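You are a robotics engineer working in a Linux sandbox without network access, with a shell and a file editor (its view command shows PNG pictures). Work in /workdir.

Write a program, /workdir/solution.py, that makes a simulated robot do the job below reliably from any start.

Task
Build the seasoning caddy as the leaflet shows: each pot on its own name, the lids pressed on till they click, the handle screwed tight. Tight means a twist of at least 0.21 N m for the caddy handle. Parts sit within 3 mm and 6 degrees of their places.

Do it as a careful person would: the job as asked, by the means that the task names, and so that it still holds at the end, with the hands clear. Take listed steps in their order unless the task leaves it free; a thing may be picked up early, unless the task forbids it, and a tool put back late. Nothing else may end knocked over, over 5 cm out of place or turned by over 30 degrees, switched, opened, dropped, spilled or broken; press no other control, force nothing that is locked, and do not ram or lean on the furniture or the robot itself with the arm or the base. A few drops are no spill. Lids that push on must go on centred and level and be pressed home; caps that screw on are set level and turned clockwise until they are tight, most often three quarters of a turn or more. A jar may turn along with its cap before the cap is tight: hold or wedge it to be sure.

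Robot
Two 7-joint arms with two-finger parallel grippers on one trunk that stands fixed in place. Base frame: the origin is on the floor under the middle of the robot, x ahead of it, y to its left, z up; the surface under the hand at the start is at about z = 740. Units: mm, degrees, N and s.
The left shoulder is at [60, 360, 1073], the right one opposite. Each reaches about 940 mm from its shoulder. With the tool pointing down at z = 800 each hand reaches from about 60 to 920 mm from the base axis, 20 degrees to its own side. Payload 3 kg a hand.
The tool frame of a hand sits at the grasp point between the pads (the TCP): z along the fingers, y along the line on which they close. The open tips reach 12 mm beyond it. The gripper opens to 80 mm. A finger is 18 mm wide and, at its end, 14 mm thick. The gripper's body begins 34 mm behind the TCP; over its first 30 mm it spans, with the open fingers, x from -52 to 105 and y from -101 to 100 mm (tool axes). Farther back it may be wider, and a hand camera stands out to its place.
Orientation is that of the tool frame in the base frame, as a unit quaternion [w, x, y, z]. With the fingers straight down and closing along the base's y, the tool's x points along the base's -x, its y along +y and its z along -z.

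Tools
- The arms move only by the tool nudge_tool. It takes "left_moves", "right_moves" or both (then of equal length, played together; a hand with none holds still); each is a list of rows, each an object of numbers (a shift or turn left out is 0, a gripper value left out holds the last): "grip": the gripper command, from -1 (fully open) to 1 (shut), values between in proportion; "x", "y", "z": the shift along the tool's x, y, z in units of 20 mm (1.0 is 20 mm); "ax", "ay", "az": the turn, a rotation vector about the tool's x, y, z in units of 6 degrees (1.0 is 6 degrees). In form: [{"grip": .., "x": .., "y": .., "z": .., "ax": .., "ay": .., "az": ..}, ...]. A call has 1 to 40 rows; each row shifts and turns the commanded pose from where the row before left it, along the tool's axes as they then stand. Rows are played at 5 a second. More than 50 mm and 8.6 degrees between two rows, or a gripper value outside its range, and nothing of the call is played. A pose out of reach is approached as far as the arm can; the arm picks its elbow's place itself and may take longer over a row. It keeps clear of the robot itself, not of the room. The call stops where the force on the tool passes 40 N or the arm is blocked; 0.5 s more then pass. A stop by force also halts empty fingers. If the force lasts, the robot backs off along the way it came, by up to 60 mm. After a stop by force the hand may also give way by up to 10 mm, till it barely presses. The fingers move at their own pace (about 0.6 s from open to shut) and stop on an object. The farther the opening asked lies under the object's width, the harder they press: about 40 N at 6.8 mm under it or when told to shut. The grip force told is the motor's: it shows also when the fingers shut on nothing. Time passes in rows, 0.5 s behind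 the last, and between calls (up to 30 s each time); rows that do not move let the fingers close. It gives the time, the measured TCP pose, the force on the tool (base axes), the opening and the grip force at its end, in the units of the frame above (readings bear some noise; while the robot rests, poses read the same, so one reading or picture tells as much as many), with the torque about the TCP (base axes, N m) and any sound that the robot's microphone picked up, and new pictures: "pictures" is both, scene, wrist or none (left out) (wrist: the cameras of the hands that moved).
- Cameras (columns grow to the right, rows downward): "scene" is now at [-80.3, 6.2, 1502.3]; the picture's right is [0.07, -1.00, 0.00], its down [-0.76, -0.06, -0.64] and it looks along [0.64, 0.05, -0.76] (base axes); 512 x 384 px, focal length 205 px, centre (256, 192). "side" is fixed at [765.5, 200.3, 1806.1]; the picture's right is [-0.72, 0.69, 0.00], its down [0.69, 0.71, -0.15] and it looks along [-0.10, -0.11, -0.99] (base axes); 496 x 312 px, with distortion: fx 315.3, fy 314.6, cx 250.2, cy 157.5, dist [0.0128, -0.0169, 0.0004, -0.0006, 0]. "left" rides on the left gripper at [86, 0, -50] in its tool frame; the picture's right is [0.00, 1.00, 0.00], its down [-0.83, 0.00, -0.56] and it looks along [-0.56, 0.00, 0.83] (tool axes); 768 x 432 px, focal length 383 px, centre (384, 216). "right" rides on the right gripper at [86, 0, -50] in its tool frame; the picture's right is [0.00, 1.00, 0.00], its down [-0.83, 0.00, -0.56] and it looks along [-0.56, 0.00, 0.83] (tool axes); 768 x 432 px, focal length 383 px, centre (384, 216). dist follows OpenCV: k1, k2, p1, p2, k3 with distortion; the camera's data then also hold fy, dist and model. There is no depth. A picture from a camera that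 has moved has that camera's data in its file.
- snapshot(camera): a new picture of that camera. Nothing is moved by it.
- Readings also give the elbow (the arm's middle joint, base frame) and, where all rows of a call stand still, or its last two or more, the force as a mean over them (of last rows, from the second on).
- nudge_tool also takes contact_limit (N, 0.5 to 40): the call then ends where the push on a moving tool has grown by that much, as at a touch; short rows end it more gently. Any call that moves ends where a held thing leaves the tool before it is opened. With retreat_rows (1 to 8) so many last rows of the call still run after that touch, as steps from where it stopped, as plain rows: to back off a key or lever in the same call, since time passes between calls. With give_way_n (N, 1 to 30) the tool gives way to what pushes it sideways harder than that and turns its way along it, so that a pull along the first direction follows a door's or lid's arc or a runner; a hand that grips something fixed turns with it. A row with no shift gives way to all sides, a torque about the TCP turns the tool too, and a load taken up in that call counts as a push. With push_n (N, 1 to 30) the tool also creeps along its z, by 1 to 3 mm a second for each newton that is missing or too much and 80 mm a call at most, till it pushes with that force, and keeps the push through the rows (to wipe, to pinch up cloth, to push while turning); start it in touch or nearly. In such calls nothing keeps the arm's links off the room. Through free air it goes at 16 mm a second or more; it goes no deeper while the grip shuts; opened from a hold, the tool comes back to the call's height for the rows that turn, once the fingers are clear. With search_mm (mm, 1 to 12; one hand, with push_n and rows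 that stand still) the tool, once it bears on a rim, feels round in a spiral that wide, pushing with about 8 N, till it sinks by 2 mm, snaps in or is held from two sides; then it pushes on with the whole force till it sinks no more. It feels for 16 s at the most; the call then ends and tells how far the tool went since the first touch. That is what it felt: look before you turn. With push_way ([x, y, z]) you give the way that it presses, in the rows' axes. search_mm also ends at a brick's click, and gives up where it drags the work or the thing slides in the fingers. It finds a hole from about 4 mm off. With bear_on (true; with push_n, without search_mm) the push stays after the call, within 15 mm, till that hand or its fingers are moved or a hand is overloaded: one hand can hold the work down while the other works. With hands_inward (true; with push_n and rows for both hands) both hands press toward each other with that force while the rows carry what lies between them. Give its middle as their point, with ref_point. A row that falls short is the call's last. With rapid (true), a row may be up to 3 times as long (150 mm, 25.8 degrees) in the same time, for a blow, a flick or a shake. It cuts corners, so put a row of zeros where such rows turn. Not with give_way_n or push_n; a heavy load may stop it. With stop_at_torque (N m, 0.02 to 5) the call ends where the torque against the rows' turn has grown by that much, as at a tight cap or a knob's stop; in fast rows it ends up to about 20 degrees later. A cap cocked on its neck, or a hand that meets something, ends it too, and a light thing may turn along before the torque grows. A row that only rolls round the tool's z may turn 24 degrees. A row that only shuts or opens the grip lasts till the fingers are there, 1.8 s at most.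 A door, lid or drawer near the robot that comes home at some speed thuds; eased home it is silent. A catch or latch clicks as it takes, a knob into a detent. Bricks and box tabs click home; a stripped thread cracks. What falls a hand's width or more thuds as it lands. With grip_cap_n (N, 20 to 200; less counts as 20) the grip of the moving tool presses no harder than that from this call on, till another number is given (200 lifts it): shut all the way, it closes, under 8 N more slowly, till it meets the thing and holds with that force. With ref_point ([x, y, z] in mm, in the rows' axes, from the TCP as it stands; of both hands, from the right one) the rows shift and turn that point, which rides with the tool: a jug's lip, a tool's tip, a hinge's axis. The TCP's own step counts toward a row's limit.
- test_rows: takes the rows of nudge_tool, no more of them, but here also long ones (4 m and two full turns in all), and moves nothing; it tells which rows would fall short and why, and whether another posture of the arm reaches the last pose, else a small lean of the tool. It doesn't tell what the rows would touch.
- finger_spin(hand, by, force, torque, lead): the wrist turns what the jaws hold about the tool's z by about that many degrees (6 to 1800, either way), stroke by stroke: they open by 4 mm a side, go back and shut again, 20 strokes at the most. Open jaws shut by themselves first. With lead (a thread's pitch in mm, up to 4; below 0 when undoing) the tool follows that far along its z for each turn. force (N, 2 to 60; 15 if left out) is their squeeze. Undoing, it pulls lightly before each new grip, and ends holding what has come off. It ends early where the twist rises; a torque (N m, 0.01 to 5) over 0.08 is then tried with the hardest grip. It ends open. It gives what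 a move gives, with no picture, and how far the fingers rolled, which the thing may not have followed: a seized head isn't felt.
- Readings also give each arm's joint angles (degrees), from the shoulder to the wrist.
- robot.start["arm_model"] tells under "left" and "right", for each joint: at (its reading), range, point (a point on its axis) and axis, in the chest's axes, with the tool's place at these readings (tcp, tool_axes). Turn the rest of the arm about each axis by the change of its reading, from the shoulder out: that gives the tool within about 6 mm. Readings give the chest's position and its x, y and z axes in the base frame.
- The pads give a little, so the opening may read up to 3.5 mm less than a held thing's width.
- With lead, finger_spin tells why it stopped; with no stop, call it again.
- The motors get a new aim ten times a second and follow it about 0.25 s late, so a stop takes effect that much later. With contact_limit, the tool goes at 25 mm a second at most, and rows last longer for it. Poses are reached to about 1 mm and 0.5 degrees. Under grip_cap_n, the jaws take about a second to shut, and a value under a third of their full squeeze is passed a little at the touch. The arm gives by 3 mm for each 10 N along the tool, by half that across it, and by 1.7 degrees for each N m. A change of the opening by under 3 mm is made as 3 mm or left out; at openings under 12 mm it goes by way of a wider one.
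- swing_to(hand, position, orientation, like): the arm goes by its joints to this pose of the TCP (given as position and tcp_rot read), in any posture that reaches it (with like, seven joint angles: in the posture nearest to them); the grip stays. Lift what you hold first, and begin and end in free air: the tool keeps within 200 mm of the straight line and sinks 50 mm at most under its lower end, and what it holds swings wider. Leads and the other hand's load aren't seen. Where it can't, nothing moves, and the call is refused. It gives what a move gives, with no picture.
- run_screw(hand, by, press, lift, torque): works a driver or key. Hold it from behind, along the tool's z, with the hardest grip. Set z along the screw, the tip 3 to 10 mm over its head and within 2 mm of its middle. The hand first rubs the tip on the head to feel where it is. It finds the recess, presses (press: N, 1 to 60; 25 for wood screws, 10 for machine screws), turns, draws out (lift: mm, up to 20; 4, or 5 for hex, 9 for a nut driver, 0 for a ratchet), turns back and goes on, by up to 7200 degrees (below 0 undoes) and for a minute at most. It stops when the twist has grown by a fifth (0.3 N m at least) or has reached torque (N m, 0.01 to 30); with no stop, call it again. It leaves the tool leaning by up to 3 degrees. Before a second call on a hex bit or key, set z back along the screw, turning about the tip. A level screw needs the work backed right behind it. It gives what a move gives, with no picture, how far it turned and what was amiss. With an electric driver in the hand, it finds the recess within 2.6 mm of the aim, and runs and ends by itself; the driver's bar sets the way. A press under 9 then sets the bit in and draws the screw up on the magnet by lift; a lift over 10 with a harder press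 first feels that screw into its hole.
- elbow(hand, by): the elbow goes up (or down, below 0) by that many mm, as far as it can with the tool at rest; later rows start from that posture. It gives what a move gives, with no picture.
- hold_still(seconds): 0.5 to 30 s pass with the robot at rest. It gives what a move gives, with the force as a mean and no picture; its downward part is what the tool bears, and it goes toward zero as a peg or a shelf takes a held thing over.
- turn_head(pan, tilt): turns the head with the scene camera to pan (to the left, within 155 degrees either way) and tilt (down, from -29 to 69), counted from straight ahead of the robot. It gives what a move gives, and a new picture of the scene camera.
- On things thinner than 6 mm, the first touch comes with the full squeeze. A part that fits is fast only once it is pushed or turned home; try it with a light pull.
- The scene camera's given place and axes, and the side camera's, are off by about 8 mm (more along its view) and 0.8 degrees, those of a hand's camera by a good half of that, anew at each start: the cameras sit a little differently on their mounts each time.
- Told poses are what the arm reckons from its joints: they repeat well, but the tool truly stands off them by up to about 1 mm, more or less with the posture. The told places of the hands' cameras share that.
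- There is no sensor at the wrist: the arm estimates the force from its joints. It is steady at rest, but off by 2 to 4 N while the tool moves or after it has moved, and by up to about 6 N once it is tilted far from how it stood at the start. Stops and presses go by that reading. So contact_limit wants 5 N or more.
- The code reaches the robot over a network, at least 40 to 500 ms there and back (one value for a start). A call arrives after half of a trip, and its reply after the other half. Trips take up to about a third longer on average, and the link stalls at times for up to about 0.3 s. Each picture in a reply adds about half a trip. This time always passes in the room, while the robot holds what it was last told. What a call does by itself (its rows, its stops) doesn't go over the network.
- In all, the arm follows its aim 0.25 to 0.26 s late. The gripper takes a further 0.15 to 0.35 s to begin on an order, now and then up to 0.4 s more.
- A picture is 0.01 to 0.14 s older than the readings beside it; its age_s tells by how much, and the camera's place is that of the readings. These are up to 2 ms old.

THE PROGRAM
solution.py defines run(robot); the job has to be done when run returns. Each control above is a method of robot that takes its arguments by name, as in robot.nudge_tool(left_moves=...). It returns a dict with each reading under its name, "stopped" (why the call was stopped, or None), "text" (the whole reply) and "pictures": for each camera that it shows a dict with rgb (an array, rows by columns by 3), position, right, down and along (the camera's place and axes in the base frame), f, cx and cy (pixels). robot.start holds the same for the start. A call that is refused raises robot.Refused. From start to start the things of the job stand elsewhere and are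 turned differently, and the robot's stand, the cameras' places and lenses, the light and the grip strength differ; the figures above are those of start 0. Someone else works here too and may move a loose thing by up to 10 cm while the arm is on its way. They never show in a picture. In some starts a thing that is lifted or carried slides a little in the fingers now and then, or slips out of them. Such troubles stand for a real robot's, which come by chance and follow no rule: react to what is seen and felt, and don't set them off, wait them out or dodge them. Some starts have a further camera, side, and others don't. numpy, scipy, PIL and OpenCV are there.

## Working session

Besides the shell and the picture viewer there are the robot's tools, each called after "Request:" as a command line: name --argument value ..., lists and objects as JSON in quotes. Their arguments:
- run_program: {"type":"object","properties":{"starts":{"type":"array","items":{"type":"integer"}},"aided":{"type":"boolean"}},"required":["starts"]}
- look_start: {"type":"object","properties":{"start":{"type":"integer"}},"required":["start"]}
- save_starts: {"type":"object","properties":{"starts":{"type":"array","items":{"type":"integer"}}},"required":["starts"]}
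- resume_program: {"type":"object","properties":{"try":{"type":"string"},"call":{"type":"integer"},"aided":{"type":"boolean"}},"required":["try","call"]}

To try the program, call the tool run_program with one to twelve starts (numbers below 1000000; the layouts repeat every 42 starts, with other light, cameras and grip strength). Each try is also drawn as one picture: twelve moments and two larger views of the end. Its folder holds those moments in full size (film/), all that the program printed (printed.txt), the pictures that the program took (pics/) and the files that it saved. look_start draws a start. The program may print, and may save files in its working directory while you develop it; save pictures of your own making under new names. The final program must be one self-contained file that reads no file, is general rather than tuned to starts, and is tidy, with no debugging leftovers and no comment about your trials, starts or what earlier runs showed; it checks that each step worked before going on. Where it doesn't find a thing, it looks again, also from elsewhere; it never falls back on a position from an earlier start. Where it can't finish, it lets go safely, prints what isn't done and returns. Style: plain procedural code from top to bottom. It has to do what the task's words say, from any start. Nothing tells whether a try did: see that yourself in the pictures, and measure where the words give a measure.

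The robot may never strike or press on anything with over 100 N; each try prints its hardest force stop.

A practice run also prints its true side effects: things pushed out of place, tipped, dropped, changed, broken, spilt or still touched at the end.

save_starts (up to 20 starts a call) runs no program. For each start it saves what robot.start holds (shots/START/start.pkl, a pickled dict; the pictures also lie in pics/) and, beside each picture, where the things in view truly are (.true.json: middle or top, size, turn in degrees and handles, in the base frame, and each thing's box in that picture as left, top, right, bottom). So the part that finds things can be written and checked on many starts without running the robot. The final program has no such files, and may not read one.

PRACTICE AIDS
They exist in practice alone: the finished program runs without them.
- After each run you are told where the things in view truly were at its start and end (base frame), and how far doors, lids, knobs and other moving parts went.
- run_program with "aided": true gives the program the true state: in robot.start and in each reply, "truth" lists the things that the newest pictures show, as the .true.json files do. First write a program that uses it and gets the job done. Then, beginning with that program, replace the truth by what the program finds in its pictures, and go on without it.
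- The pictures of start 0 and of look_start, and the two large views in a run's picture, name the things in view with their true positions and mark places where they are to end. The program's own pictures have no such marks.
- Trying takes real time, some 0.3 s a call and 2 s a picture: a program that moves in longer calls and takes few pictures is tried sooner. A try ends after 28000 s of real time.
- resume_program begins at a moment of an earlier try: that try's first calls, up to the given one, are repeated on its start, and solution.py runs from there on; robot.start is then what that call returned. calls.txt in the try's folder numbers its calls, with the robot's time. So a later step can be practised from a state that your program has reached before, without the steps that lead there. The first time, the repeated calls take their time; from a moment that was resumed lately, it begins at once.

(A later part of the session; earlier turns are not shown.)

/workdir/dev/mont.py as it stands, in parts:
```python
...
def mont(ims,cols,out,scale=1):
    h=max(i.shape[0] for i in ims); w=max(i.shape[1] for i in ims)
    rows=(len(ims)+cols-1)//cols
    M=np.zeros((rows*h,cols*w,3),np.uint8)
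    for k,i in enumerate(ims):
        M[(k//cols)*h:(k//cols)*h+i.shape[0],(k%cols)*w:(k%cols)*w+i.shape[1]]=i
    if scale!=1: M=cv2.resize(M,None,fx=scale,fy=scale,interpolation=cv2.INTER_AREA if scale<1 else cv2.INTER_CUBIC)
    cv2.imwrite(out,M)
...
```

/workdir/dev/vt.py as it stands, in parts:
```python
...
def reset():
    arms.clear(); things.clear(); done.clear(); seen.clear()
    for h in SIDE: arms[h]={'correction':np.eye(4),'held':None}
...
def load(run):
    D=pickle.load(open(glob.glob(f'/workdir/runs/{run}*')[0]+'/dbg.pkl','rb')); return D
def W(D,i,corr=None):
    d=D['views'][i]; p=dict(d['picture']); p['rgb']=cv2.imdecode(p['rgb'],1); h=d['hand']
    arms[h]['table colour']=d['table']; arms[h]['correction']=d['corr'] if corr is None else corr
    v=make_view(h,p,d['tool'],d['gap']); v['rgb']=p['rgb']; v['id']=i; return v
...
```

```bash
cd /workdir/runs; grep -v "choose_carry handle = None" 017_start23/trace.txt | sed -n 20,110p | cut -c1-250
```

```text
    69  < find_lid {} = (0.98 <[830.  362.5 740. ] y0.0 t0.0>)
    69  < find_lid {} = (0.97 <[607.5 -20.  740. ] y0.0 t0.0>)
    69  < find_lid {} = (0.97 <[512.5  30.  740. ] y0.0 t0.0>)
    69  < find_lid {} = (0.96 <[ 847.5 -230.   740. ] y0.0 t0.0>)
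    69  < find_lying_handle {} = (1.00 <[ 862. -275.  752.] y180.0 t87.7>)
    69  > fit_part plate
    69   < choose_carry plate = (57.43 left 16 315 45)
    69   > pick plate (57.43 left 16 315 45)
    76      . l 1 -1.0 {'grip_cap_n': 200} [730.7  71.9 905.7] F [-0.3, -0.6, -1.1] M -0.04 gap 80.1 0.0  
    81     measure  plate #16 q1.00 step [ 1.1 -1.3 -0.3 -0.1 -0.   0.7] at [ 686.1 -168.8  755.2] tilt 0.1 truth-est [-2.1  0.8 -0.2] tilt 0
    81    < locate left = True
    89      . l 24  {'contact_limit': 7} [ 685.3 -168.3  764.7] F [-0.6, -0.2, 0.7] M -0.03 gap 80.1 0.0  
    91      . l 7  {'contact_limit': 5} [ 685.4 -168.1  756.5] F [-0.3, -1.2, 1.3] M 0.05 gap 80.1 0.0  
    93      . l 1 1.0  [ 685.3 -168.1  756.4] F [-0.5, -0.7, 1.4] M 0.04 gap 64.7 38.1  
    95   < pick = True
    95   > insert plate (57.43 left 16 315 45)
    95    inhand truth-model (tool axes) [ 0.2 -1.1 -0. ] tilt 0
    95    measure HELD plate #17 q0.81 step [ 1.4 -1.  -0.4  0.3  0.2  0.2] at [ 687.4 -169.3  784.5] tilt 0.4 truth-est [-2.4  0.3  0.5] tilt 0
   100    inhand truth-model (tool axes) [ 0.   0.7 -0.2] tilt 0
   100    measure HELD plate #18 q0.65 step [ 1.7 -0.7 -0.5  0.7  0.   0.2] at [804.3  39.8 862.2] tilt 0.7 truth-est [-1.3  1.2  0.8] tilt 0
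   100    measure  base #18 q0.93 step [ 0.2  0.8 -0.1 -0.   0.  -0. ] at [802.9  41.9 765.9] tilt 0.0 truth-est [-1.9  0.1  0.1] tilt 0
   105       . l 13  {'contact_limit': 6} [802.6  42.  793.6] F [-2.3, -2.2, 0.5] M 0.1 gap 64.7 37.7 stopped in row 6 (left hand): the force on the tool changed by as much as was asked; the commanded pose now lies on the row's line, as far along as 
   105    < lower left = 14.79
   107    inhand truth-model (tool axes) [-0.  -0.3 -1. ] tilt 0
   107    measure HELD plate #19 q0.66 step [ 1.2 -1.9 -0.1  0.6 -0.  -0.3] at [804.8  40.3 862.9] tilt 0.2 truth-est [-1.8  1.7  1.1] tilt 0
   107    measure  base #19 q0.95 step [ 0.9 -0.3 -0.  -0.   0.   0. ] at [802.7  41.  766. ] tilt 0.0 truth-est [-1.7  1.   0. ] tilt 0
   113       . l 13  {'contact_limit': 6} [802.   41.7 781.9] F [-1.8, -0.6, -1.2] M -0.02 gap 64.7 37.8 stopped in row 11 (left hand): the force on the tool changed by as much as was asked; the commanded pose now lies on the row's line, as far along
   113    < lower left = 3.09
   116    inhand truth-model (tool axes) [-0.  -0.4 -0.3] tilt 0
   116    measure HELD plate #20 q0.66 step [ 1.1 -1.8  0.1  0.4 -0.  -0.4] at [803.6  40.6 862.7] tilt 0.3 truth-est [-1.6  1.4  0.3] tilt 0
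   116    measure  base #20 q0.98 step [ 0.1  0.3  0.  -0.  -0.   0. ] at [803.   40.9 766. ] tilt 0.0 truth-est [-2.   1.1 -0. ] tilt 0
   122       . l 12  {'contact_limit': 6} [804.5  40.3 794.1] F [-1.8, -1.5, -0.7] M 0.01 gap 64.7 37.4 stopped in row 7 (left hand): the force on the tool changed by as much as was asked; the commanded pose now lies on the row's line, as far along a
   122    < lower left = 15.29
   124    inhand truth-model (tool axes) [-0.4  0.1 -0.7] tilt 0
   124    measure HELD plate #21 q0.69 step [ 1.1 -1.6  0.4  0.3 -0.  -0.3] at [804.1  39.6 862.5] tilt 0.5 truth-est [-1.1  1.4  0.5] tilt 0
   124    measure  base #21 q0.98 step [ 0.1 -0.   0.  -0.  -0.  -0. ] at [803.   40.8 766. ] tilt 0.0 truth-est [-2.   1.2 -0. ] tilt 0
   129       . l 13  {'contact_limit': 6} [804.6  42.3 794.3] F [-0.5, 0.2, -0.6] M -0.06 gap 64.7 38.0 stopped in row 7 (left hand): the force on the tool changed by as much as was asked; the commanded pose now lies on the row's line, as far along a
   129    < lower left = 15.49
   132    inhand truth-model (tool axes) [-0.5 -0.7 -0.4] tilt 0
   132    measure HELD plate #22 q0.69 step [ 1.2 -1.9  0.1  0.3 -0.1 -0.1] at [803.6  39.  861.6] tilt 0.4 truth-est [-1.6  1.   0.4] tilt 0
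   132    measure  base #22 q0.94 step [-0.  -0.3 -0.  -0.  -0.   0. ] at [802.7  40.8 766. ] tilt 0.0 truth-est [-1.7  1.2  0. ] tilt 0
   137       . l 13  {'contact_limit': 6} [801.8  39.4 794.3] F [-2.3, -1.7, 0.1] M 0.13 gap 64.7 37.5 stopped in row 7 (left hand): the force on the tool changed by as much as was asked; the commanded pose now lies on the row's line, as far along as
   137    < lower left = 15.49
   140   < insert = False
   140   > put_aside plate (57.43 left 16 315 45)
   140    > set_down plate <[510. 340. 740.] y0.0 t0.0> (57.43 left 16 315 315)
   150        . l 13  {'contact_limit': 6} [510.2 340.  754.5] F [0.1, -0.7, 1.7] M -0.07 gap 64.7 37.8 stopped in row 11 (left hand): the force on the tool changed by as much as was asked; the commanded pose now lies on the row's line, as far along 
   150     < lower left = 0.76
   153       . l 1 -0.7124999999999999  [510.2 339.7 755.9] F [-0.3, -1.0, 1.0] M -0.04 gap 68.6 0.0  
   154       . l 1 -1.0  [510.2 339.7 755.8] F [-0.3, -1.0, 1.0] M -0.04 gap 79.8 0.1  
   156    < set_down = True
   156   < put_aside = True
   156  < fit_part = False
   156  > survey
   157     . l 1 -1.0  [510.6 339.7 800.6] F [-0.5, -1.1, -0.5] M -0.05 gap 79.8 0.1  
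   172     . r 1 -1.0  [ 399.4 -399.  1076.3] F [-0.4, 0.0, -0.1] M -0.11 gap 80.1 0.2  
   182   < find_base = (0.81 <[800.   42.5 740. ] y-84.0 t0.0>)
   182   < find_plate {} = (0.98 <[510. 340. 740.] y0.0 t0.0>)
   182   < find_pot herb pot = (1.03 <[642.5 182.5 740. ] y0.0 t0.0>)
   182   < find_pot peanut pot = (0.93 <[717.5 437.5 740. ] y0.0 t0.0>)
   182   < find_pot chilli pot = (0.92 <[610.  80. 740.] y0.0 t0.0>)
   182   < find_pot sugar pot = (0.92 <[757.5 262.5 740. ] y0.0 t0.0>)
   182   < find_lid {} = (0.97 <[830.  362.5 740. ] y0.0 t0.0>)
   182   < find_lid {} = (0.96 <[510.   32.5 740. ] y0.0 t0.0>)
   182   < find_lid {} = (0.94 <[ 847.5 -227.5  740. ] y0.0 t0.0>)
   182   < find_lid {} = (0.94 <[607.5 -20.  740. ] y0.0 t0.0>)
   182   < find_lying_handle {} = (1.00 <[ 859.5 -272.5  752. ] y180.0 t87.7>)
   182  < survey = None
   182  > fit_part plate
   192   < choose_carry plate = (27.97 left 8 315 45)
   192   > pick plate (27.97 left 8 315 45)
   193      . l 1 -1.0 {'grip_cap_n': 200} [ 400.4  399.7 1075.5] F [-1.4, -0.6, 0.5] M -0.11 gap 79.8 0.1  
   197     measure  plate #31 q1.00 step [ 1.5 -0.7 -1.3  0.1  0.   0.1] at [511.5 339.3 740.2] tilt 0.1 truth-est [-1.5 -0.3  0.8] tilt 0
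   197    < locate left = True
   205      . l 22  {'contact_limit': 7} [511.2 339.9 761.9] F [-0.9, -0.8, -0.5] M -0.02 gap 79.8 0.1  
   208      . l 10  {'contact_limit': 5} [511.  339.9 753.2] F [-0.4, 0.3, 1.6] M -0.02 gap 79.8 0.0 stopped in row 10 (left hand): the force on the tool changed by as much as was asked; the commanded pose now lies on the row's line, as far along as 
   210      . l 1 1.0  [512.1 339.4 755.8] F [-0.5, -0.3, -0.1] M 0.04 gap 23.2 0.1 stopped in row 1 (left hand): the force on the tool passed its limit at 40 N (the readings are from after the stop); the commanded pose is now the mea {'stops so far'
   211      . l 1 -1.0  [513.2 339.1 756.2] F [0.1, -0.8, -0.1] M 0.0 gap 80.1 0.1  {'stops so far': '1, the hardest at 40 N'}
   213      . l 6   [513.  339.2 801.1] F [-0.5, -1.4, 1.1] M -0.02 gap 80.1 0.0  {'stops so far': '1, the hardest at 40 N'}
   213   < pick = False
   213  < fit_part = False
   213  > survey
   214     . l 1 -1.0  [513.1 339.2 801. ] F [-0.5, -1.4, 1.1] M -0.02 gap 80.1 0.1  {'stops so far': '1, the hardest at 40 N'}
   216     . l 7   [ 512.8  340.7 1075.1] F [-1.7, -1.9, -0.4] M 0.03 gap 80.1 0.2  {'stops so far': '1, the hardest at 40 N'}
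   218     . l 8   [ 485.9   34.8 1075.9] F [-1.6, -0.3, 0.6] M -0.05 gap 80.1 0.0  {'stops so far': '1, the hardest at 40 N'}
   221     . l 6   [ 704.3   54.4 1076. ] F [-0.1, -0.2, 0.7] M -0.02 gap 80.1 0.1  {'stops so far': '1, the hardest at 40 N'}
   224     . l 7   [ 700.2  324.5 1074.9] F [-0.8, -1.2, 1.0] M -0.05 gap 80.1 0.1  {'stops so far': '1, the hardest at 40 N'}
   227     . l 7   [ 445.8  305.1 1075.7] F [0.3, -0.4, 2.1] M -0.07 gap 80.1 0.0  {'stops so far': '1, the hardest at 40 N'}
   228     . r 1 -1.0  [ 400.4 -400.  1075.5] F [1.1, -1.4, -0.8] M -0.08 gap 80.1 0.0  {'stops so far': '1, the hardest at 40 N'}
   229     . l 3   [ 399.4  399.9 1075. ] F [-0.8, -0.4, 0.1] M -0.01 gap 80.1 0.1  {'stops so far': '1, the hardest at 40 N'}
   232     . r 10   [ 484.2  -34.1 1076.6] F [-0.9, -0.9, -1.5] M -0.13 gap 80.1 0.1  {'stops so far': '1, the hardest at 40 N'}
```

```bash
cd /workdir/runs; ls 017_start36 017_start36/film | head -60; grep -n " 53[0-9]\.\| 52[0-9]\." 017_start36/calls.txt | cut -c1-250 | head -30; grep -m2 "forearm" 017_start36/trace.txt; head -22 017_start36/trace.txt | cut -c1-200
```

```text
017_start36:
calls.txt
dbg.pkl
film
film.png
pics
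printed.txt
solution.py
trace.txt

017_start36/film:
00_0s.png
01_25s.png
02_67s.png
03_100s.png
04_145s.png
05_185s.png
06_260s.png
07_330s.png
08_457s.png
09_567s.png
10_735s.png
11_805s.png
326:326 520.5 s nudge_tool
327:327 522.1 s nudge_tool
328:328 524.2 s nudge_tool
329:329 526.1 s nudge_tool
330:330 530.7 s nudge_tool
331:331 532.6 s nudge_tool
332:332 534.0 s nudge_tool
333:333 534.9 s nudge_tool
334:334 536.9 s nudge_tool
335:335 537.8 s nudge_tool
336:336 539.1 s nudge_tool
   531      . r 17   [ 478.1 -216.9  928.2] F [-0.4, -1.0, -1.1] M 0.02 gap 31.1 31.1 stopped in row 12 (right hand): the arm was blocked (forearm on something outside); the commanded pose is now the measured one {'the right forearm leant on something, up to 25 N': '', 'stops so far': 1}
   533       . r 7   [ 459.9 -166.2  882.6] F [-0.5, 0.0, -1.5] M 0.13 gap 31.1 30.2 stopped in row 6 (right hand): the arm was blocked; the commanded pose is now the measured one {'the right forearm leant on something, up to 46 N': '', 'stops so far': 2}
     1    . l 1 -1.0  [ 580.9  196.7 1067.2] F [0.0, 0.0, 0.0] M 0.0 gap 79.9 0.1  
    17    . r 1 -1.0  [ 399.7 -400.2 1074.9] F [-0.2, -0.6, 0.2] M -0.14 gap 79.9 0.1  
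    28  < find_leaflet = (0.95 <[847.5  22.5 740. ] y0.0 t27.0>)
    28  < find_base = (0.76 <[532.5   7.5 740. ] y-114.0 t0.0>)
    38   measure  base #8 q0.98 step [-1.5 -5.8  2.9  0.3  0.1  0.6] at [527.6  11.3 768.9] tilt 0.3 truth-est [ 3.4 -3.3 -2.9] tilt 0
    42   measure  base #9 q1.00 step [ 3.2 -3.9  2.   0.   0.1  0.6] at [527.6   6.1 768. ] tilt 0.1 truth-est [ 3.4  1.9 -2. ] tilt 0
    46   measure  base #10 q1.00 step [-2.  -5.   2.1  0.2 -0.2  0.4] at [528.7  11.4 768.1] tilt 0.3 truth-est [ 2.3 -3.4 -2.1] tilt 0
    49   measure  base #11 q1.00 step [-3.9 -0.   2.   0.1 -0.3  0.4] at [534.1  11.2 767.9] tilt 0.3 truth-est [-3.1 -3.2 -1.9] tilt 0
    49  < calibrate right = True
    60   measure  base #12 q0.96 step [ 1.  -0.1  5.1  0.2  0.2 -0.4] at [530.5   7.  771.1] tilt 0.3 truth-est [ 0.5  1.  -5.1] tilt 0
    64   measure  base #13 q1.00 step [ 0.1  0.   4.5 -0.1  0.  -0.4] at [531.2   7.9 770.5] tilt 0.1 truth-est [-0.2  0.1 -4.5] tilt 0
    67   measure  base #14 q1.00 step [ 0.2  1.2  4.   0.1  0.  -0.5] at [532.1   7.3 770. ] tilt 0.1 truth-est [-1.1  0.7 -4. ] tilt 0
    71   measure  base #15 q1.00 step [ 1.6  1.   3.9  0.1  0.  -0.3] at [531.3   6.1 769.9] tilt 0.1 truth-est [-0.3  1.9 -3.9] tilt 0
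    71  < calibrate left = True
    71  < find_plate {} = (0.98 <[ 630. -220.  754.] y0.0 t0.0>)
    71  < find_pot herb pot = (1.06 <[485. 195. 740.] y0.0 t0.0>)
    71  < find_pot peanut pot = (1.00 <[722.5 240.  740. ] y0.0 t0.0>)
    71  < find_pot chilli pot = (0.94 <[657.5 377.5 740. ] y0.0 t0.0>)
    71  < find_pot sugar pot = (0.90 <[875.  307.5 740. ] y0.0 t0.0>)
    71  < find_lid {} = (0.98 <[ 777.5 -227.5  740. ] y0.0 t0.0>)
    71  < find_lid {} = (0.98 <[615. 225. 740.] y0.0 t0.0>)
    71  < find_lid {} = (0.98 <[ 757.5 -367.5  740. ] y0.0 t0.0>)
```

```bash
cd /workdir; cat > solution.py <<'E'
import numpy as np, cv2, pickle
def run(robot):
    s = robot.start
    print({k: v for k, v in s.items() if k.startswith('right') or 'forearm' in k})
    print(s['text'])
    r = robot.turn_head(pan=-35, tilt=35)
    cv2.imwrite('scene.png', r['pictures']['scene']['rgb'][..., ::-1])
E
python3 - <<'E'
import pickle
s=pickle.load(open('/workdir/shots/36/start.pkl','rb'))
print(s['arm_model'])
E
```

```text
{'left': {'at': [12.4, -0.01, 5.0, 119.15, 0.01, 60.86, 17.39], 'range': [[-164.0, 164.0], [-99.0, 99.0], [-164.0, 164.0], [6.0, 174.0], [-164.0, 164.0], [-33.0, 179.0], [-209.0, 119.0]], 'point': [[60.0, 360.0, 0.0], [60.0, 360.0, 0.0], [59.9, 360.0, 316.0], [138.7, 335.3, 316.0], [497.1, 223.0, 201.1], [497.1, 223.0, 201.1], [581.0, 196.7, 94.1]], 'axis': [[0.0, 0.0, -1.0], [0.2148, 0.9767, 0.0], [0.0002, 0.0, -1.0], [0.2991, 0.9542, 0.0], [-0.8335, 0.2612, 0.4869], [0.299, 0.9543, -0.0002], [0.0001, 0.0002, 1.0]], 'slides': [False, False, False, False, False, False, False], 'tcp': [581.0, 196.7, -5.9], 'tool_axes': [[-1.0, 0.0001, 0.0001], [0.0001, 1.0, -0.0002], [-0.0001, -0.0002, -1.0]]}, 'right': {'at': [9.46, -20.62, 7.23, 147.55, 3.19, 52.98, 14.33], 'range':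 [[-164.0, 164.0], [-99.0, 99.0], [-164.0, 164.0], [6.0, 174.0], [-164.0, 164.0], [-33.0, 179.0], [-209.0, 119.0]], 'point': [[60.0, -360.0, 0.0], [60.0, -360.0, 0.0], [-49.8, -378.3, 295.8], [24.1, -355.5, 324.6], [368.0, -263.0, 159.0], [368.0, -263.0, 159.0], [453.3, -241.2, 52.0]], 'axis': [[0.0, 0.0, 1.0], [-0.1644, 0.9864, 0.0], [-0.3474, -0.0579, 0.9359], [-0.2793, 0.9592, -0.0443], [0.7735, 0.1974, -0.6023], [-0.2472, 0.969, 0.0001], [-0.0003, 0.0, -1.0]], 'slides': [False, False, False, False, False, False, False], 'tcp': [453.3, -241.2, -48.0], 'tool_axes': [[-1.0, 0.0003, 0.0003], [0.0003, 1.0, 0.0], [-0.0003, 0.0, -1.0]]}}
```

Request:
resume_program --try "017_start36" --call 331 --aided true

```text
start 36: the program ran to its end; ended at 534 s after 1 calls; force stops 0; side effects: caddy handle is still touched; picture: runs/018_start36/film.png
truly, at the start (base frame, mm): caddy base middle [531.0, 8.0, 766.0], turned -114.0 degrees; caddy well plate middle [630.0, -220.0, 755.0], turned -90.0 degrees; chilli seasoning pot middle [655.0, 378.0, 775.0], turned -68.0 degrees; sugar seasoning pot middle [874.0, 308.0, 775.0], turned -37.0 degrees; peanut seasoning pot middle [722.0, 239.0, 775.0], turned -94.0 degrees; herb seasoning pot middle [483.0, 195.0, 775.0], turned 58.0 degrees; seasoning pot lid middle [748.0, -21.0, 754.0], turned 124.0 degrees; seasoning pot lid middle [615.0, 226.0, 754.0], turned 59.0 degrees; seasoning pot lid middle [757.0, -368.0, 754.0], turned 162.0 degrees; seasoning pot lid middle [777.0, -229.0, 754.0], turned 40.0 degrees; caddy handle middle [543.0, -374.0, 754.0], turned 23.0 degrees; wooden plate rest middle [630.0, -220.0, 747.0], turned -90.0 degrees; wooden peg stand middle [620.0, -355.0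, 751.0], turned -90.0 degrees
truly, at the end (base frame, mm): caddy base middle [531.0, 8.0, 766.0], turned -114.0 degrees; caddy well plate middle [532.0, 8.0, 777.0], turned -114.0 degrees; chilli seasoning pot middle [511.0, 64.0, 782.0], turned -107.0 degrees; sugar seasoning pot middle [477.0, -14.0, 782.0], turned 0.0 degrees; peanut seasoning pot middle [588.0, 30.0, 782.0], turned -119.0 degrees; herb seasoning pot middle [553.0, -48.0, 782.0], turned 49.0 degrees; seasoning pot lid middle [477.0, -14.0, 824.0], turned 130.0 degrees; seasoning pot lid middle [553.0, -48.0, 824.0], turned 35.0 degrees; seasoning pot lid middle [588.0, 30.0, 824.0], turned -163.0 degrees; seasoning pot lid middle [511.0, 64.0, 824.0], turned 61.0 degrees; caddy handle middle [453.0, -174.0, 841.0], turned -110.0 degrees; wooden plate rest middle [632.0, -220.0, 747.0], turned -90.0 degrees; wooden peg stand middle [620.0, -355.0, 751.0], turned -90.0 degrees
{'right_position': [459.9, -166.3, 882.4], 'right_tcp_rot': [0.306, -0.34, 0.883, 0.11], 'right_contact_force': [-0.5, 0.0, -1.5], 'right_moment': [0.08, 0.18, 0.13], 'right_finger_gap': 31.1, 'right_finger_force': 31.1, 'right_joint angles': [104.4, -56.7, -102.5, 152.0, -124.6, 27.3, 61.1], 'right_elbow': [206.0, -604.9, 1232.0], "right joints allow a turn about the tool's z of": [80.0, -330.0], 'the right forearm leant on something, up to 46 N': ''}
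time_s: 532.6
left_position: [399.4, 399.2, 1074.4]
left_tcp_rot: [-0.087, 0.0, 0.996, 0.0]
left_contact_force: [-0.6, -2.2, -1.3]
left_moment: [0.07, 0.22, -0.07]
left_finger_gap: 25.7
left_finger_force: 0.1
left_joint angles: [2.3, -31.0, -7.4, 146.5, -4.7, 74.4, -2.1]
left_elbow: [-32.1, 374.0, 1385.9]
right_position: [459.9, -166.3, 882.4]
right_tcp_rot: [0.306, -0.34, 0.883, 0.11]
right_contact_force: [-0.5, 0.0, -1.5]
right_moment: [0.08, 0.18, 0.13]
right_finger_gap: 31.1
right_finger_force: 31.1
right_joint angles: [104.4, -56.7, -102.5, 152.0, -124.6, 27.3, 61.1]
right_elbow: [206.0, -604.9, 1232.0]
right joints allow a turn about the tool's z of: [80.0, -330.0]
the right forearm leant on something, up to 46 N
chest position: [0.1, 0.5, 1073.0]
chest axes: [[1.0, 0.0, 0.0001], [0.0, 1.0, -0.0006], [-0.0001, 0.0006, 1.0]]
head pan, tilt: [-2.6, 48.8]
stops so far: 2
stopped in row 6 (right hand): the arm was blocked; the commanded pose is now the measured one
```

View /workdir/runs/018_start36/scene.png

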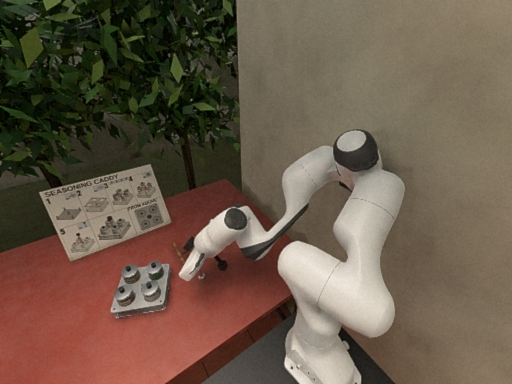

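```bash
cd /workdir/runs; sed -n 1,16p 017_start23/trace.txt | cut -c1-170;  grep -v "choose_carry handle = None\|find_\| \. [lr] [0-9]*   \[\| -1.0  " 017_start23/trace.txt | sed -n 70,150p | sed 's/stopped in row/STOP/; s/(left hand): the force on the tool changed by as much.*//; s/{.stops so far.*//' | cut -c1-200
```

```text
     1    . l 1 -1.0  [ 559.   321.5 1068.6] F [0.0, -0.2, -0.1] M 0.0 gap 80.1 0.1  
    17    . r 1 -1.0  [ 400.5 -400.  1074.7] F [0.6, -1.1, -0.7] M 0.02 gap 80.1 0.0  
    28  < find_leaflet = (0.93 <[915.   87.5 740. ] y0.0 t27.0>)
    28  < find_base = (0.83 <[805.   47.5 740. ] y-84.0 t0.0>)
    38   measure  base #8 q0.95 step [ 6.  -6.6  7.1  0.4  0.6 -0.6] at [798.9  40.6 773.1] tilt 0.7 truth-est [ 2.1  1.4 -7.1] tilt 0
    42   measure  base #9 q1.00 step [ 6.9 -4.7  4.  -0.8  0.  -0.3] at [801.4  40.2 770. ] tilt 0.8 truth-est [-0.4  1.8 -4. ] tilt 0
    45   measure  base #10 q0.95 step [ 5.7 -6.4  6.8  0.2  0.5 -0.4] at [799.2  40.9 772.8] tilt 0.6 truth-est [ 1.8  1.1 -6.8] tilt 0
    48   measure  base #11 q0.95 step [ 4.  -5.4  7.3  0.8 -0.1 -0.5] at [799.7  43.  773.3] tilt 0.8 truth-est [ 1.3 -1.  -7.3] tilt 0
    48  < calibrate right = True
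    59   measure  base #12 q0.99 step [-6.6  0.7 10.   0.2  0.3  0. ] at [800.4  48.7 776. ] tilt 0.3 truth-est [  0.6  -6.7 -10. ] tilt 0
    63   measure  base #13 q1.00 step [-0.  -4.2  8.  -0.3 -0.   0.1] at [796.4  41.8 774. ] tilt 0.3 truth-est [ 4.6  0.2 -8. ] tilt 0
    66   measure  base #14 q0.96 step [-6.1  0.8  9.9  0.1  0.3  0.1] at [800.6  48.2 775.9] tilt 0.4 truth-est [ 0.4 -6.2 -9.9] tilt 0
    69   measure  base #15 q0.94 step [-1.8  7.7  9.5  0.4 -0.1  0. ] at [807.8  44.8 775.5] tilt 0.4 truth-est [-6.8 -2.8 -9.5] tilt 0
    69  < calibrate left = True
    69  < find_plate {} = (0.97 <[ 685.  -167.5  754. ] y0.0 t0.0>)
    69  < find_pot herb pot = (0.98 <[642.5 180.  740. ] y0.0 t0.0>)
   213  < fit_part = False
   213  > survey
   240  < survey = None
   240  > fit_part plate
   251   < choose_carry plate = (27.98 left 8 315 45)
   251   > pick plate (27.98 left 8 315 45)
   252      . l 1 -1.0 {'grip_cap_n': 200} [ 399.9  399.9 1075.2] F [-0.2, 0.3, 0.1] M -0.05 gap 80.1 0.1  
   256     measure  plate #40 q1.00 step [ 1.5 -0.4 -1.6 -0.   0.1  0.2] at [511.5 342.1 739.9] tilt 0.1 truth-est [-1.5 -0.1  1.1] tilt 0
   256    < locate left = True
   264      . l 22  {'contact_limit': 7} [511.7 342.5 761. ] F [-1.1, 0.2, 0.4] M -0.03 gap 80.1 0.1  
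   266      . l 9  {'contact_limit': 5} [511.2 342.4 753.1] F [-1.1, -2.6, 1.8] M -0.03 gap 80.1 0.0 STOP 9 
   268      . l 1 1.0  [511.1 342.1 756.1] F [-0.9, -0.8, 0.2] M -0.07 gap 0.0 17.4 STOP 1 (left hand): the force on the tool passed its limit at 40 N (the readings are from after the stop); the comma
   272   < pick = False
   272  < fit_part = False
   272  > survey
   298  < survey = None
   298  > fit_part plate
   309   < choose_carry plate = (28.02 left 8 315 45)
   309   > pick plate (28.02 left 8 315 45)
   310      . l 1 -1.0 {'grip_cap_n': 200} [ 399.8  399.7 1074.9] F [0.6, -0.1, 1.2] M -0.08 gap 80.1 0.0  
   314     measure  plate #49 q1.00 step [ 0.3  0.6 -1.4  0.1  0.1 -0.2] at [517.8 350.6 740.1] tilt 0.2 truth-est [-1.8 -0.6  0.9] tilt 0
   314    < locate left = True
   321      . l 22  {'contact_limit': 7} [517.1 351.5 761.2] F [-1.1, -0.6, 1.2] M -0.01 gap 80.1 0.1  
   324      . l 9  {'contact_limit': 5} [517.3 351.7 753. ] F [-2.0, -0.6, 1.4] M 0.03 gap 80.1 0.0 STOP 9 
   326      . l 1 1.0  [516.9 351.6 755.9] F [-1.7, -1.2, -0.5] M -0.01 gap 0.0 29.4 STOP 1 (left hand): the held thing left the tool; the commanded pose is now the measured one 
   330   < pick = False
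   330  < fit_part = False
   330  > survey
   356  < survey = None
   356  > fit_part plate
   365   < choose_carry plate = (28.03 left 8 315 45)
   365   > pick plate (28.03 left 8 315 45)
   367      . l 1 -1.0 {'grip_cap_n': 200} [ 400.1  400.1 1075.1] F [-1.3, -0.6, 0.3] M -0.05 gap 79.8 0.0  
   370     measure  plate #58 q1.00 step [ 0.   0.2 -1.4  0.1  0.1 -0.5] at [517.5 352.7 740.1] tilt 0.1 truth-est [-0.5  0.3  0.9] tilt 0
   370    < locate left = True
   378      . l 22  {'contact_limit': 7} [517.3 353.4 761.1] F [-0.7, -0.8, 0.6] M -0.04 gap 79.8 0.1  
   381      . l 9  {'contact_limit': 5} [517.1 353.5 752.9] F [-1.1, -0.4, 1.3] M 0.02 gap 79.8 0.3 STOP 9 
   383      . l 1 1.0  [516.7 353.1 754. ] F [-1.5, -0.4, 0.2] M -0.01 gap 63.3 38.1  
   385   < pick = True
   385   > insert plate (28.03 left 8 315 45)
   385    inhand truth-model (tool axes) [-0.1 -0.  -1. ] tilt 1
   385    measure HELD plate #59 q0.94 step [ 0.8 -0.3 -1.   1.2  1.2  0. ] at [517.9 352.6 769. ] tilt 1.7 truth-est [-0.9  0.4  2. ] tilt 1
   391    inhand truth-model (tool axes) [ 0.1 -0.5 -1. ] tilt 2
   391    measure HELD plate #60 q0.78 step [ 0.8 -0.5 -0.9  1.3  1.3  0.1] at [803.4  39.7 861.1] tilt 2.0 truth-est [-1.4  0.3  1.9] tilt 2
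   391    measure  base #60 q0.77 step [-1.6 -1.1 -0.1 -0.   0.  -0.1] at [801.5  42.3 765.9] tilt 0.0 truth-est [-0.5 -0.3  0.1] tilt 0
   398       . l 13  {'contact_limit': 6} [802.2  40.4 792.2] F [-0.5, 0.4, 0.2] M -0.06 gap 13.4 0.0 STOP 13 (left hand): the held thing left the tool; the commanded pose is now the measured one 
   398    < lower left = 1.01
   398   < insert = False
   401  < fit_part = False
   401  > survey
   429  < survey = None
   429  > fit_part plate
   429  < fit_part = False
   429  > survey
   464  < survey = None
```

```bash
cd /workdir/runs; grep -v "choose_carry handle = None\|find_\| \. [lr] [0-9]*   \[\| -1.0  " 017_start2/trace.txt | awk '/pick handle/{f=1} f' | head -50 | sed 's/stopped in row/STOP/; s/(left hand): the force on the tool changed by as much.*//; s/{.stops so far.*//' | cut -c1-200; grep "choose_lay_down\|> fit_part" 017_start2/trace.txt | cut -c1-150
```

```text
   457   > pick handle (3.73 right -90 180.00 180.00)
   459      . r 1 -0.3500000000000001 {'grip_cap_n': 200} [ 400.9 -400.1 1073.9] F [0.3, 1.1, -0.3] M 0.0 gap 54.0 0.1  
   468     measure  handle #53 q0.81 step [12.7  5.4 -0.7  2.9 -7.6 -0. ] at [ 676.3 -141.7  759.2] tilt 95.3 truth-est [-2.3 -1.3  0.8] tilt 95
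   473     measure  handle #55 q0.85 step [ 0.3 -0.   0.   0.   0.  -0. ] at [ 676.3 -141.8  759.6] tilt 95.3 truth-est [-2.3 -1.2  0.4] tilt 95
   473    < locate right = True
   482      . r 18  {'contact_limit': 7} [ 653.7 -178.9  765.7] F [0.7, 1.0, 0.4] M 0.08 gap 54.0 0.1 STOP 18 (right hand): the force on the tool changed by as much as was asked; the commanded pose no
   483      . r 1 -0.3500000000000001  [ 653.6 -178.9  765.7] F [0.7, 1.0, 0.4] M 0.08 gap 54.0 0.0  
   485   < pick = False
   485  < fit_part = False
   485  > survey
   519  < survey = None
   519  > fit_part lid 4
   525    < choose_carry handle = (29.37 right -75 180.00 180.00)
   525   < choose_lay_down handle = (<[680.  207.7 752. ] y166.2 t87.7> (29.37 right -75 180.00 180.00))
   525   > pick handle (29.37 right -75 180.00 180.00)
   527      . r 1 -0.3500000000000001 {'grip_cap_n': 200} [ 400.6 -399.3 1074. ] F [-0.2, 1.2, 0.0] M 0.06 gap 54.0 0.0  
   537     measure  handle #65 q0.76 step [13.   3.7 -1.9  1.3 -7.5  0. ] at [ 679.5 -140.8  759.7] tilt 95.2 truth-est [-2.5 -1.2  0.3] tilt 95
   544     measure  handle #67 q0.82 step [-0.4 -0.1 -0.3  0.   0.1  0. ] at [ 679.8 -140.5  759.4] tilt 95.1 truth-est [-2.8 -1.5  0.6] tilt 95
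   544    < locate right = True
   553      . r 18  {'contact_limit': 7} [ 655.1 -178.   765. ] F [0.2, 1.8, 0.2] M -0.14 gap 54.0 0.1 STOP 18 (right hand): the force on the tool changed by as much as was asked; the commanded pose n
   554      . r 9  {'contact_limit': 5} [ 654.8 -178.4  764.3] F [-0.4, 2.1, -1.2] M -0.15 gap 54.0 0.1 STOP 4 (right hand): the force on the tool changed by as much as was asked; the commanded pose n
   556      . r 1 -0.3500000000000001  [ 655.3 -178.5  765.3] F [-0.8, 2.1, -1.0] M -0.22 gap 54.0 0.0  
   558   < pick = False
   558  < fit_part = False
   558  > survey
   589  < survey = None
   589  > fit_part lid 4
   589   < choose_carry lid 4 = (9.49 left 0 345 30)
   589   > pick lid 4 (9.49 left 0 345 30)
   596      . l 1 0.050000000000000044 {'grip_cap_n': 200} [ 420.2  360.4 1074.8] F [0.7, 2.6, -2.1] M 0.04 gap 38.2 0.0  
   601     measure  lid 4 #77 q1.00 step [ 0.9 -0.2  0.2 -0.  -0.  -0. ] at [778.3 129.6 754.2] tilt 0.0 truth-est [ 0.7 -0.6 -0.2] tilt 0
   601    < locate left = True
   608      . l 14  {'contact_limit': 7} [777.9 129.2 772. ] F [-0.3, 1.2, 0.4] M -0.01 gap 38.2 0.1  
   610      . l 7  {'contact_limit': 5} [778.2 129.4 764.1] F [-0.5, 1.8, -1.1] M -0.03 gap 38.2 0.1  
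   612      . l 1 1.0  [778.2 129.5 765. ] F [-0.3, 2.4, 0.9] M 0.01 gap 14.6 35.1  
   614   < pick = True
   614   > insert lid 4 (9.49 left 0 345 30)
   614    inhand truth-model (tool axes) [-0.9 -0.2  1.2] tilt 0
   614    measure HELD lid 4 #78 q0.86 step [-0.2 -0.1 -1.2  0.1  0.2 -0. ] at [778.1 129.3 783. ] tilt 0.4 truth-est [ 0.9 -0.3  0. ] tilt 0
   620    inhand truth-model (tool axes) [-1.3 -0.5  1.6] tilt 0
   620    measure HELD lid 4 #79 q0.93 step [ 0.4 -1.1 -1.4  0.1  0.8 -0. ] at [470.1 -36.  884.2] tilt 0.8 truth-est [ 0.9  0.  -0.2] tilt 0
   620    measure  plate #79 q0.99 step [ 0.8  0.  -0.  -0.   0.   0.2] at [492.5  18.6 777.5] tilt 0.0 truth-est [ 0.5  0.4 -0.5] tilt 0
   620    measure  sugar pot #79 q0.98 step [-0.5 -0.2  0.2  0.  -0.  -0. ] at [470.2 -36.2 782.2] tilt 0.0 truth-est [ 0.8  0.2 -0.2] tilt 0
   626       . l 10  {'contact_limit': 6} [470.1 -36.5 836.4] F [0.0, 0.9, -0.3] M 0.14 gap 14.6 34.5 STOP 10 
   626    < lower left = 2.50
   626   < insert = True
   626   > press_home left 2
   636   < press_home = True
   638     . l 1 0.35  [471.  -36.9 835.1] F [0.1, 1.9, -1.5] M 0.17 gap 25.7 0.0  
   641    measure  plate #80 q0.99 step [-0.2 -0.4 -0.1 -0.  -0.   0.1] at [492.1  18.5 777.4] tilt 0.0 truth-est [ 0.9  0.5 -0.4] tilt 0
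    79  > fit_part plate
   135  > fit_part herb pot
   182  > fit_part peanut pot
   222  > fit_part sugar pot
   263  > fit_part chilli pot
   310  > fit_part chilli pot
   357  > fit_part lid 1
   404  > fit_part lid 2
   451  > fit_part lid 4
   457   < choose_lay_down handle = (<[ 497.6 -180.5  752. ] y-157.7 t87.7> (3.73 right -90 180.00 180.00))
   519  > fit_part lid 4
   525   < choose_lay_down handle = (<[680.  207.7 752. ] y166.2 t87.7> (29.37 right -75 180.00 180.00))
   589  > fit_part lid 4
   641  > fit_part lid 3
   648   < choose_lay_down handle = (<[ 497.6 -180.5  752. ] y-157.7 t87.7> (3.73 right -90 180.00 180.00))
   707  > fit_part lid 3
   712   < choose_lay_down handle = (<[767.1  49.3 752. ] y156.3 t87.7> (9.76 right -90 180.00 180.00))
   772  > fit_part lid 3
   779   < choose_lay_down handle = (<[767.1  49.3 752. ] y156.3 t87.7> (9.76 right -90 180.00 180.00))
   838  > fit_part lid 3
   844   < choose_lay_down handle = (<[767.9  81.1 752. ] y158.5 t87.7> (22.61 right -90 180.00 180.00))
   903  > fit_part lid 3
   909   < choose_lay_down handle = (<[767.1  49.3 752. ] y156.3 t87.7> (9.76 right -90 180.00 180.00))
   966  > fit_part lid 3
   971   < choose_lay_down handle = (<[767.1  49.3 752. ] y156.3 t87.7> (9.76 right -90 180.00 180.00))
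```

```bash
cd /workdir/dev; cat vt.py; cat mont.py; cat data.py
```

```text
import sys,time
sys.path.insert(0,'/workdir/dev')
import glob
for f in sorted(glob.glob('/workdir/dev/p[0-9]_*.py')): exec(compile(open(f).read(),f,'exec'))
from data import *
from mont import mont
np.set_printoptions(precision=2,suppress=True,linewidth=170)
def reset():
    arms.clear(); things.clear(); done.clear(); seen.clear()
    for h in SIDE: arms[h]={'correction':np.eye(4),'held':None}
def V(p):
    h=p['cam']; r=p['read']; q=r[h+'_tcp_rot']; T=np.eye(4); T[:3,:3]=Rotation.from_quat([*q[1:],q[0]]).as_matrix(); T[:3,3]=r[h+'_position']
    v=make_view(h,p,T,r[h+'_finger_gap']); v['rgb']=p['rgb']; return v
def truth_scene(th):
    S={};k=0
    for t in th:
        n=t['name'];c=t['centre']
        if 'base' in n: S['base']=pose((c[0],c[1],740),t['yaw'])
        elif 'well' in n: S['plate']=pose((c[0],c[1],c[2]-1),t['yaw'])
        elif 'lid' in n: k+=1; S['lid %d'%k]=pose((c[0],c[1],c[2]-14))
        elif n.endswith('pot'): S[n.split()[0]+' pot']=pose((c[0],c[1],c[2]-35))
    return S
def draw(v,items,scene={},zoom=None,text='',size=380):
    im=v['rgb'][:,:,::-1].copy(); K=4; px=[]
    for n,T,col in items:
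        P,o,c=outline(n,T,v,scene); px.append((project(v,transform(T,P)),col))
    al=np.vstack([p for p,c in px])
    if len(al)==0: al=np.array([[0,0],[767,431.]])
    c=(al.min(0)+al.max(0))/2; s=size/(np.ptp(al,axis=0).max()+40)
    M=np.array([[-s,0,size/2+s*c[0]],[0,-s,size/2+s*c[1]]]); im=cv2.warpAffine(im,M,(size,size),flags=cv2.INTER_CUBIC)
    for p,col in px:
        for q in p@M[:,:2].T+M[:,2]: cv2.circle(im,tuple((q*16).astype(int)),16,col,-1,cv2.LINE_AA,4)
    cv2.putText(im,text,(3,14),0,.45,(0,255,255),1); return im
def calib(views,base):
    h=views[0]['hand']; arms[h]['correction']=np.eye(4); obs=[]
    for v in views:
        T,q=measure('base',base,[v],{},[8,8,8,2,2,4],12); obs.append((v['told'],np.linalg.inv(v['told'])@T,q))
    def res(x):
        B=base@pose((x[6],x[7],0),x[8])
        return np.concatenate([step_between(B,t@small_step(x[:6])@o)*[1,1,1,2,2,3] for t,o,q in obs]+[x[:6]/[20,20,20,2,2,2]])
    o=least_squares(res,np.zeros(9)); arms[h]['correction']=small_step(o.x[:6])
    return o.x,base@pose((o.x[6],o.x[7],0),o.x[8]),o.fun[:-6].reshape(-1,6),[q for _,_,q in obs]
def load(run):
    D=pickle.load(open(glob.glob(f'/workdir/runs/{run}*')[0]+'/dbg.pkl','rb')); return D
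def W(D,i,corr=None):
    d=D['views'][i]; p=dict(d['picture']); p['rgb']=cv2.imdecode(p['rgb'],1); h=d['hand']
    arms[h]['table colour']=d['table']; arms[h]['correction']=d['corr'] if corr is None else corr
    v=make_view(h,p,d['tool'],d['gap']); v['rgb']=p['rgb']; v['id']=i; return v
def use(D,ids):
    seen.update(views=[W(D,i) for i in ids],pixels={},layers={})
    for h in SIDE: arms[h]['correction']=[d['corr'] for d in D['views'] if d['hand']==h][-1]
COL=dict(table=(60,60,120),grey=(220,220,220),green=(0,200,0),yellow=(0,220,255),red=(0,0,255),wood=(200,60,0))
def mapimg(z): return sum(layer(c,z)[...,None]*np.array(v) for c,v in COL.items()).astype(np.uint8)[::-1,::-1].copy()
import sys,pickle,numpy as np,cv2
def mont(ims,cols,out,scale=1):
    h=max(i.shape[0] for i in ims); w=max(i.shape[1] for i in ims)
    rows=(len(ims)+cols-1)//cols
    M=np.zeros((rows*h,cols*w,3),np.uint8)
    for k,i in enumerate(ims):
        M[(k//cols)*h:(k//cols)*h+i.shape[0],(k%cols)*w:(k%cols)*w+i.shape[1]]=i
    if scale!=1: M=cv2.resize(M,None,fx=scale,fy=scale,interpolation=cv2.INTER_AREA if scale<1 else cv2.INTER_CUBIC)
    cv2.imwrite(out,M)
if __name__=='__main__':
    cam=sys.argv[1]; ss=[int(x) for x in sys.argv[2].split(',')]
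    ims=[]
    for s in ss:
        st=pickle.load(open(f'shots/{s}/start.pkl','rb'))
        im=st['pictures'][cam]['rgb'][:,:,::-1].copy()
        cv2.putText(im,str(s),(5,20),0,0.7,(0,255,255),2)
        ims.append(im)
    mont(ims,int(sys.argv[3]),'dev/m.png')
import pickle,glob,json,numpy as np,os
def shots():
    for d in sorted(glob.glob('/workdir/shots/*'),key=lambda s:int(s.split('/')[-1])):
        st=pickle.load(open(d+'/start.pkl','rb')); th={}
        for f in glob.glob(d+'/pics/*.true.json'):
            for t in json.load(open(f))['things']: th[t['name'],tuple(t['centre'])]=t
        yield int(d.split('/')[-1]),st,list(th.values())
def logs(pat='/workdir/runs/014_*'):
    for d in sorted(glob.glob(pat)):
        L=pickle.load(open(d+'/log.pkl','rb')); th={}
        for p in L:
            for t in p['truth'] or []: th[t['name'],tuple(t['centre'])]=t
        yield d.split('start')[-1],L,list(th.values())
```

```bash
cd /workdir/dev; cat > t6.py <<'E'
exec(open('vt.py').read()); reset()
D=load('017_start2'); a=W(D,53)['rgb'][::-1,::-1,::-1]; b=W(D,54)['rgb'][::-1,::-1,::-1]
D=load('017_start23'); c=W(D,61)['rgb'][::-1,::-1,::-1]; d=W(D,60)['rgb'][::-1,::-1,::-1]
mont([a,b,c,d],2,'m.png')
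E
python3 t6.py
```

```text
(no output)
```

View /workdir/dev/m.png

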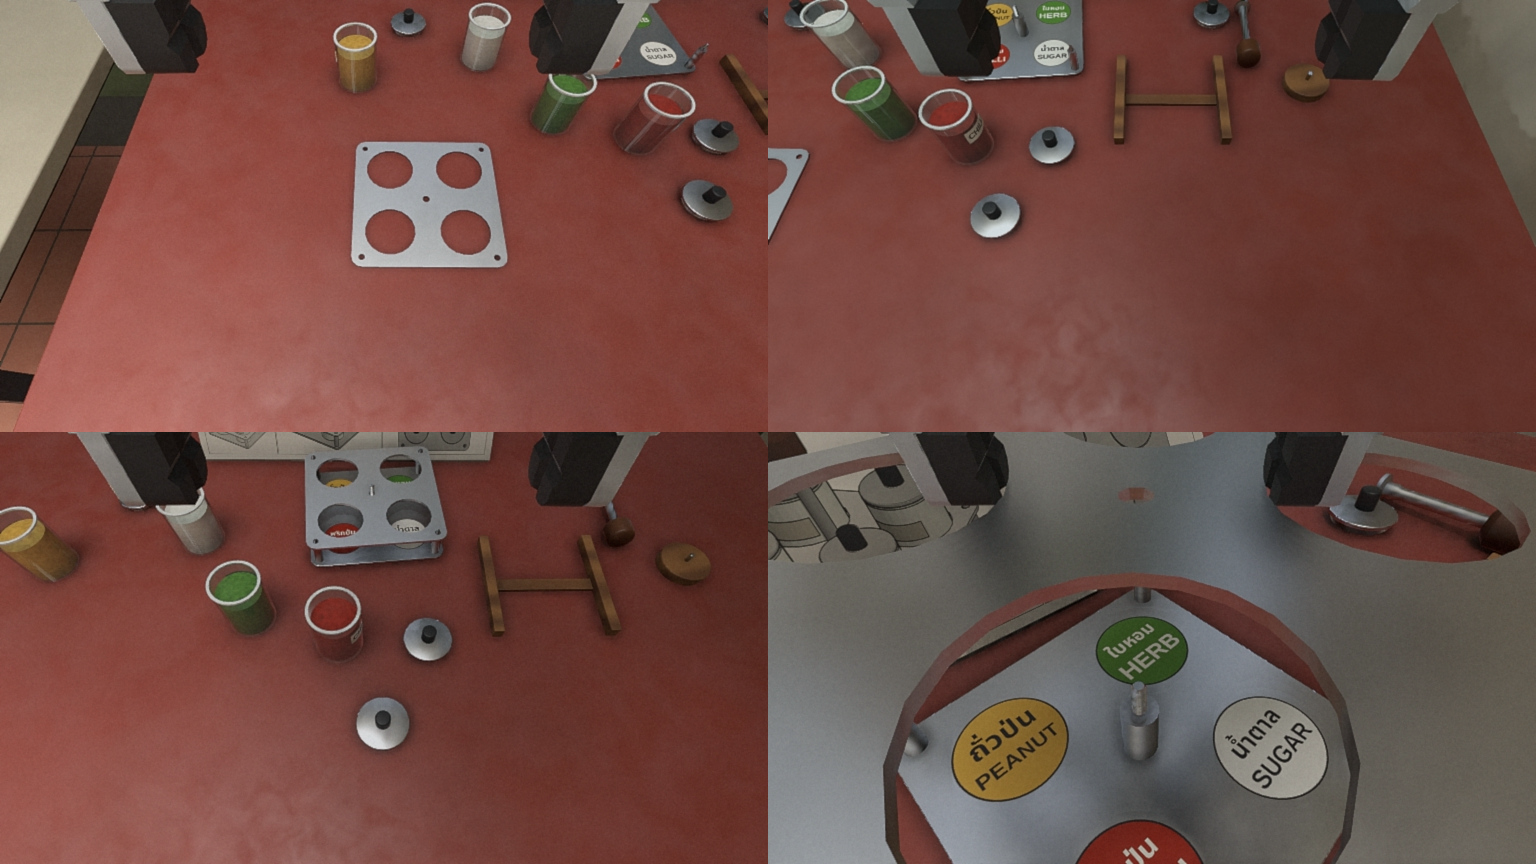

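```bash
cd /workdir/dev; sed -i "s#glob.glob(f'/workdir/runs/{run}\*')\[0\]+'/dbg.pkl'#f'/workdir/runs/{run}/dbg.pkl'#" vt.py; cat > t6.py <<'E'
exec(open('vt.py').read()); reset()
D=load('017_start2'); a=W(D,53)['rgb'][::-1,::-1,::-1]; b=W(D,54)['rgb'][::-1,::-1,::-1]
mont([a,b],2,'m.png')
E
python3 t6.py
```

```text
(no output)
```

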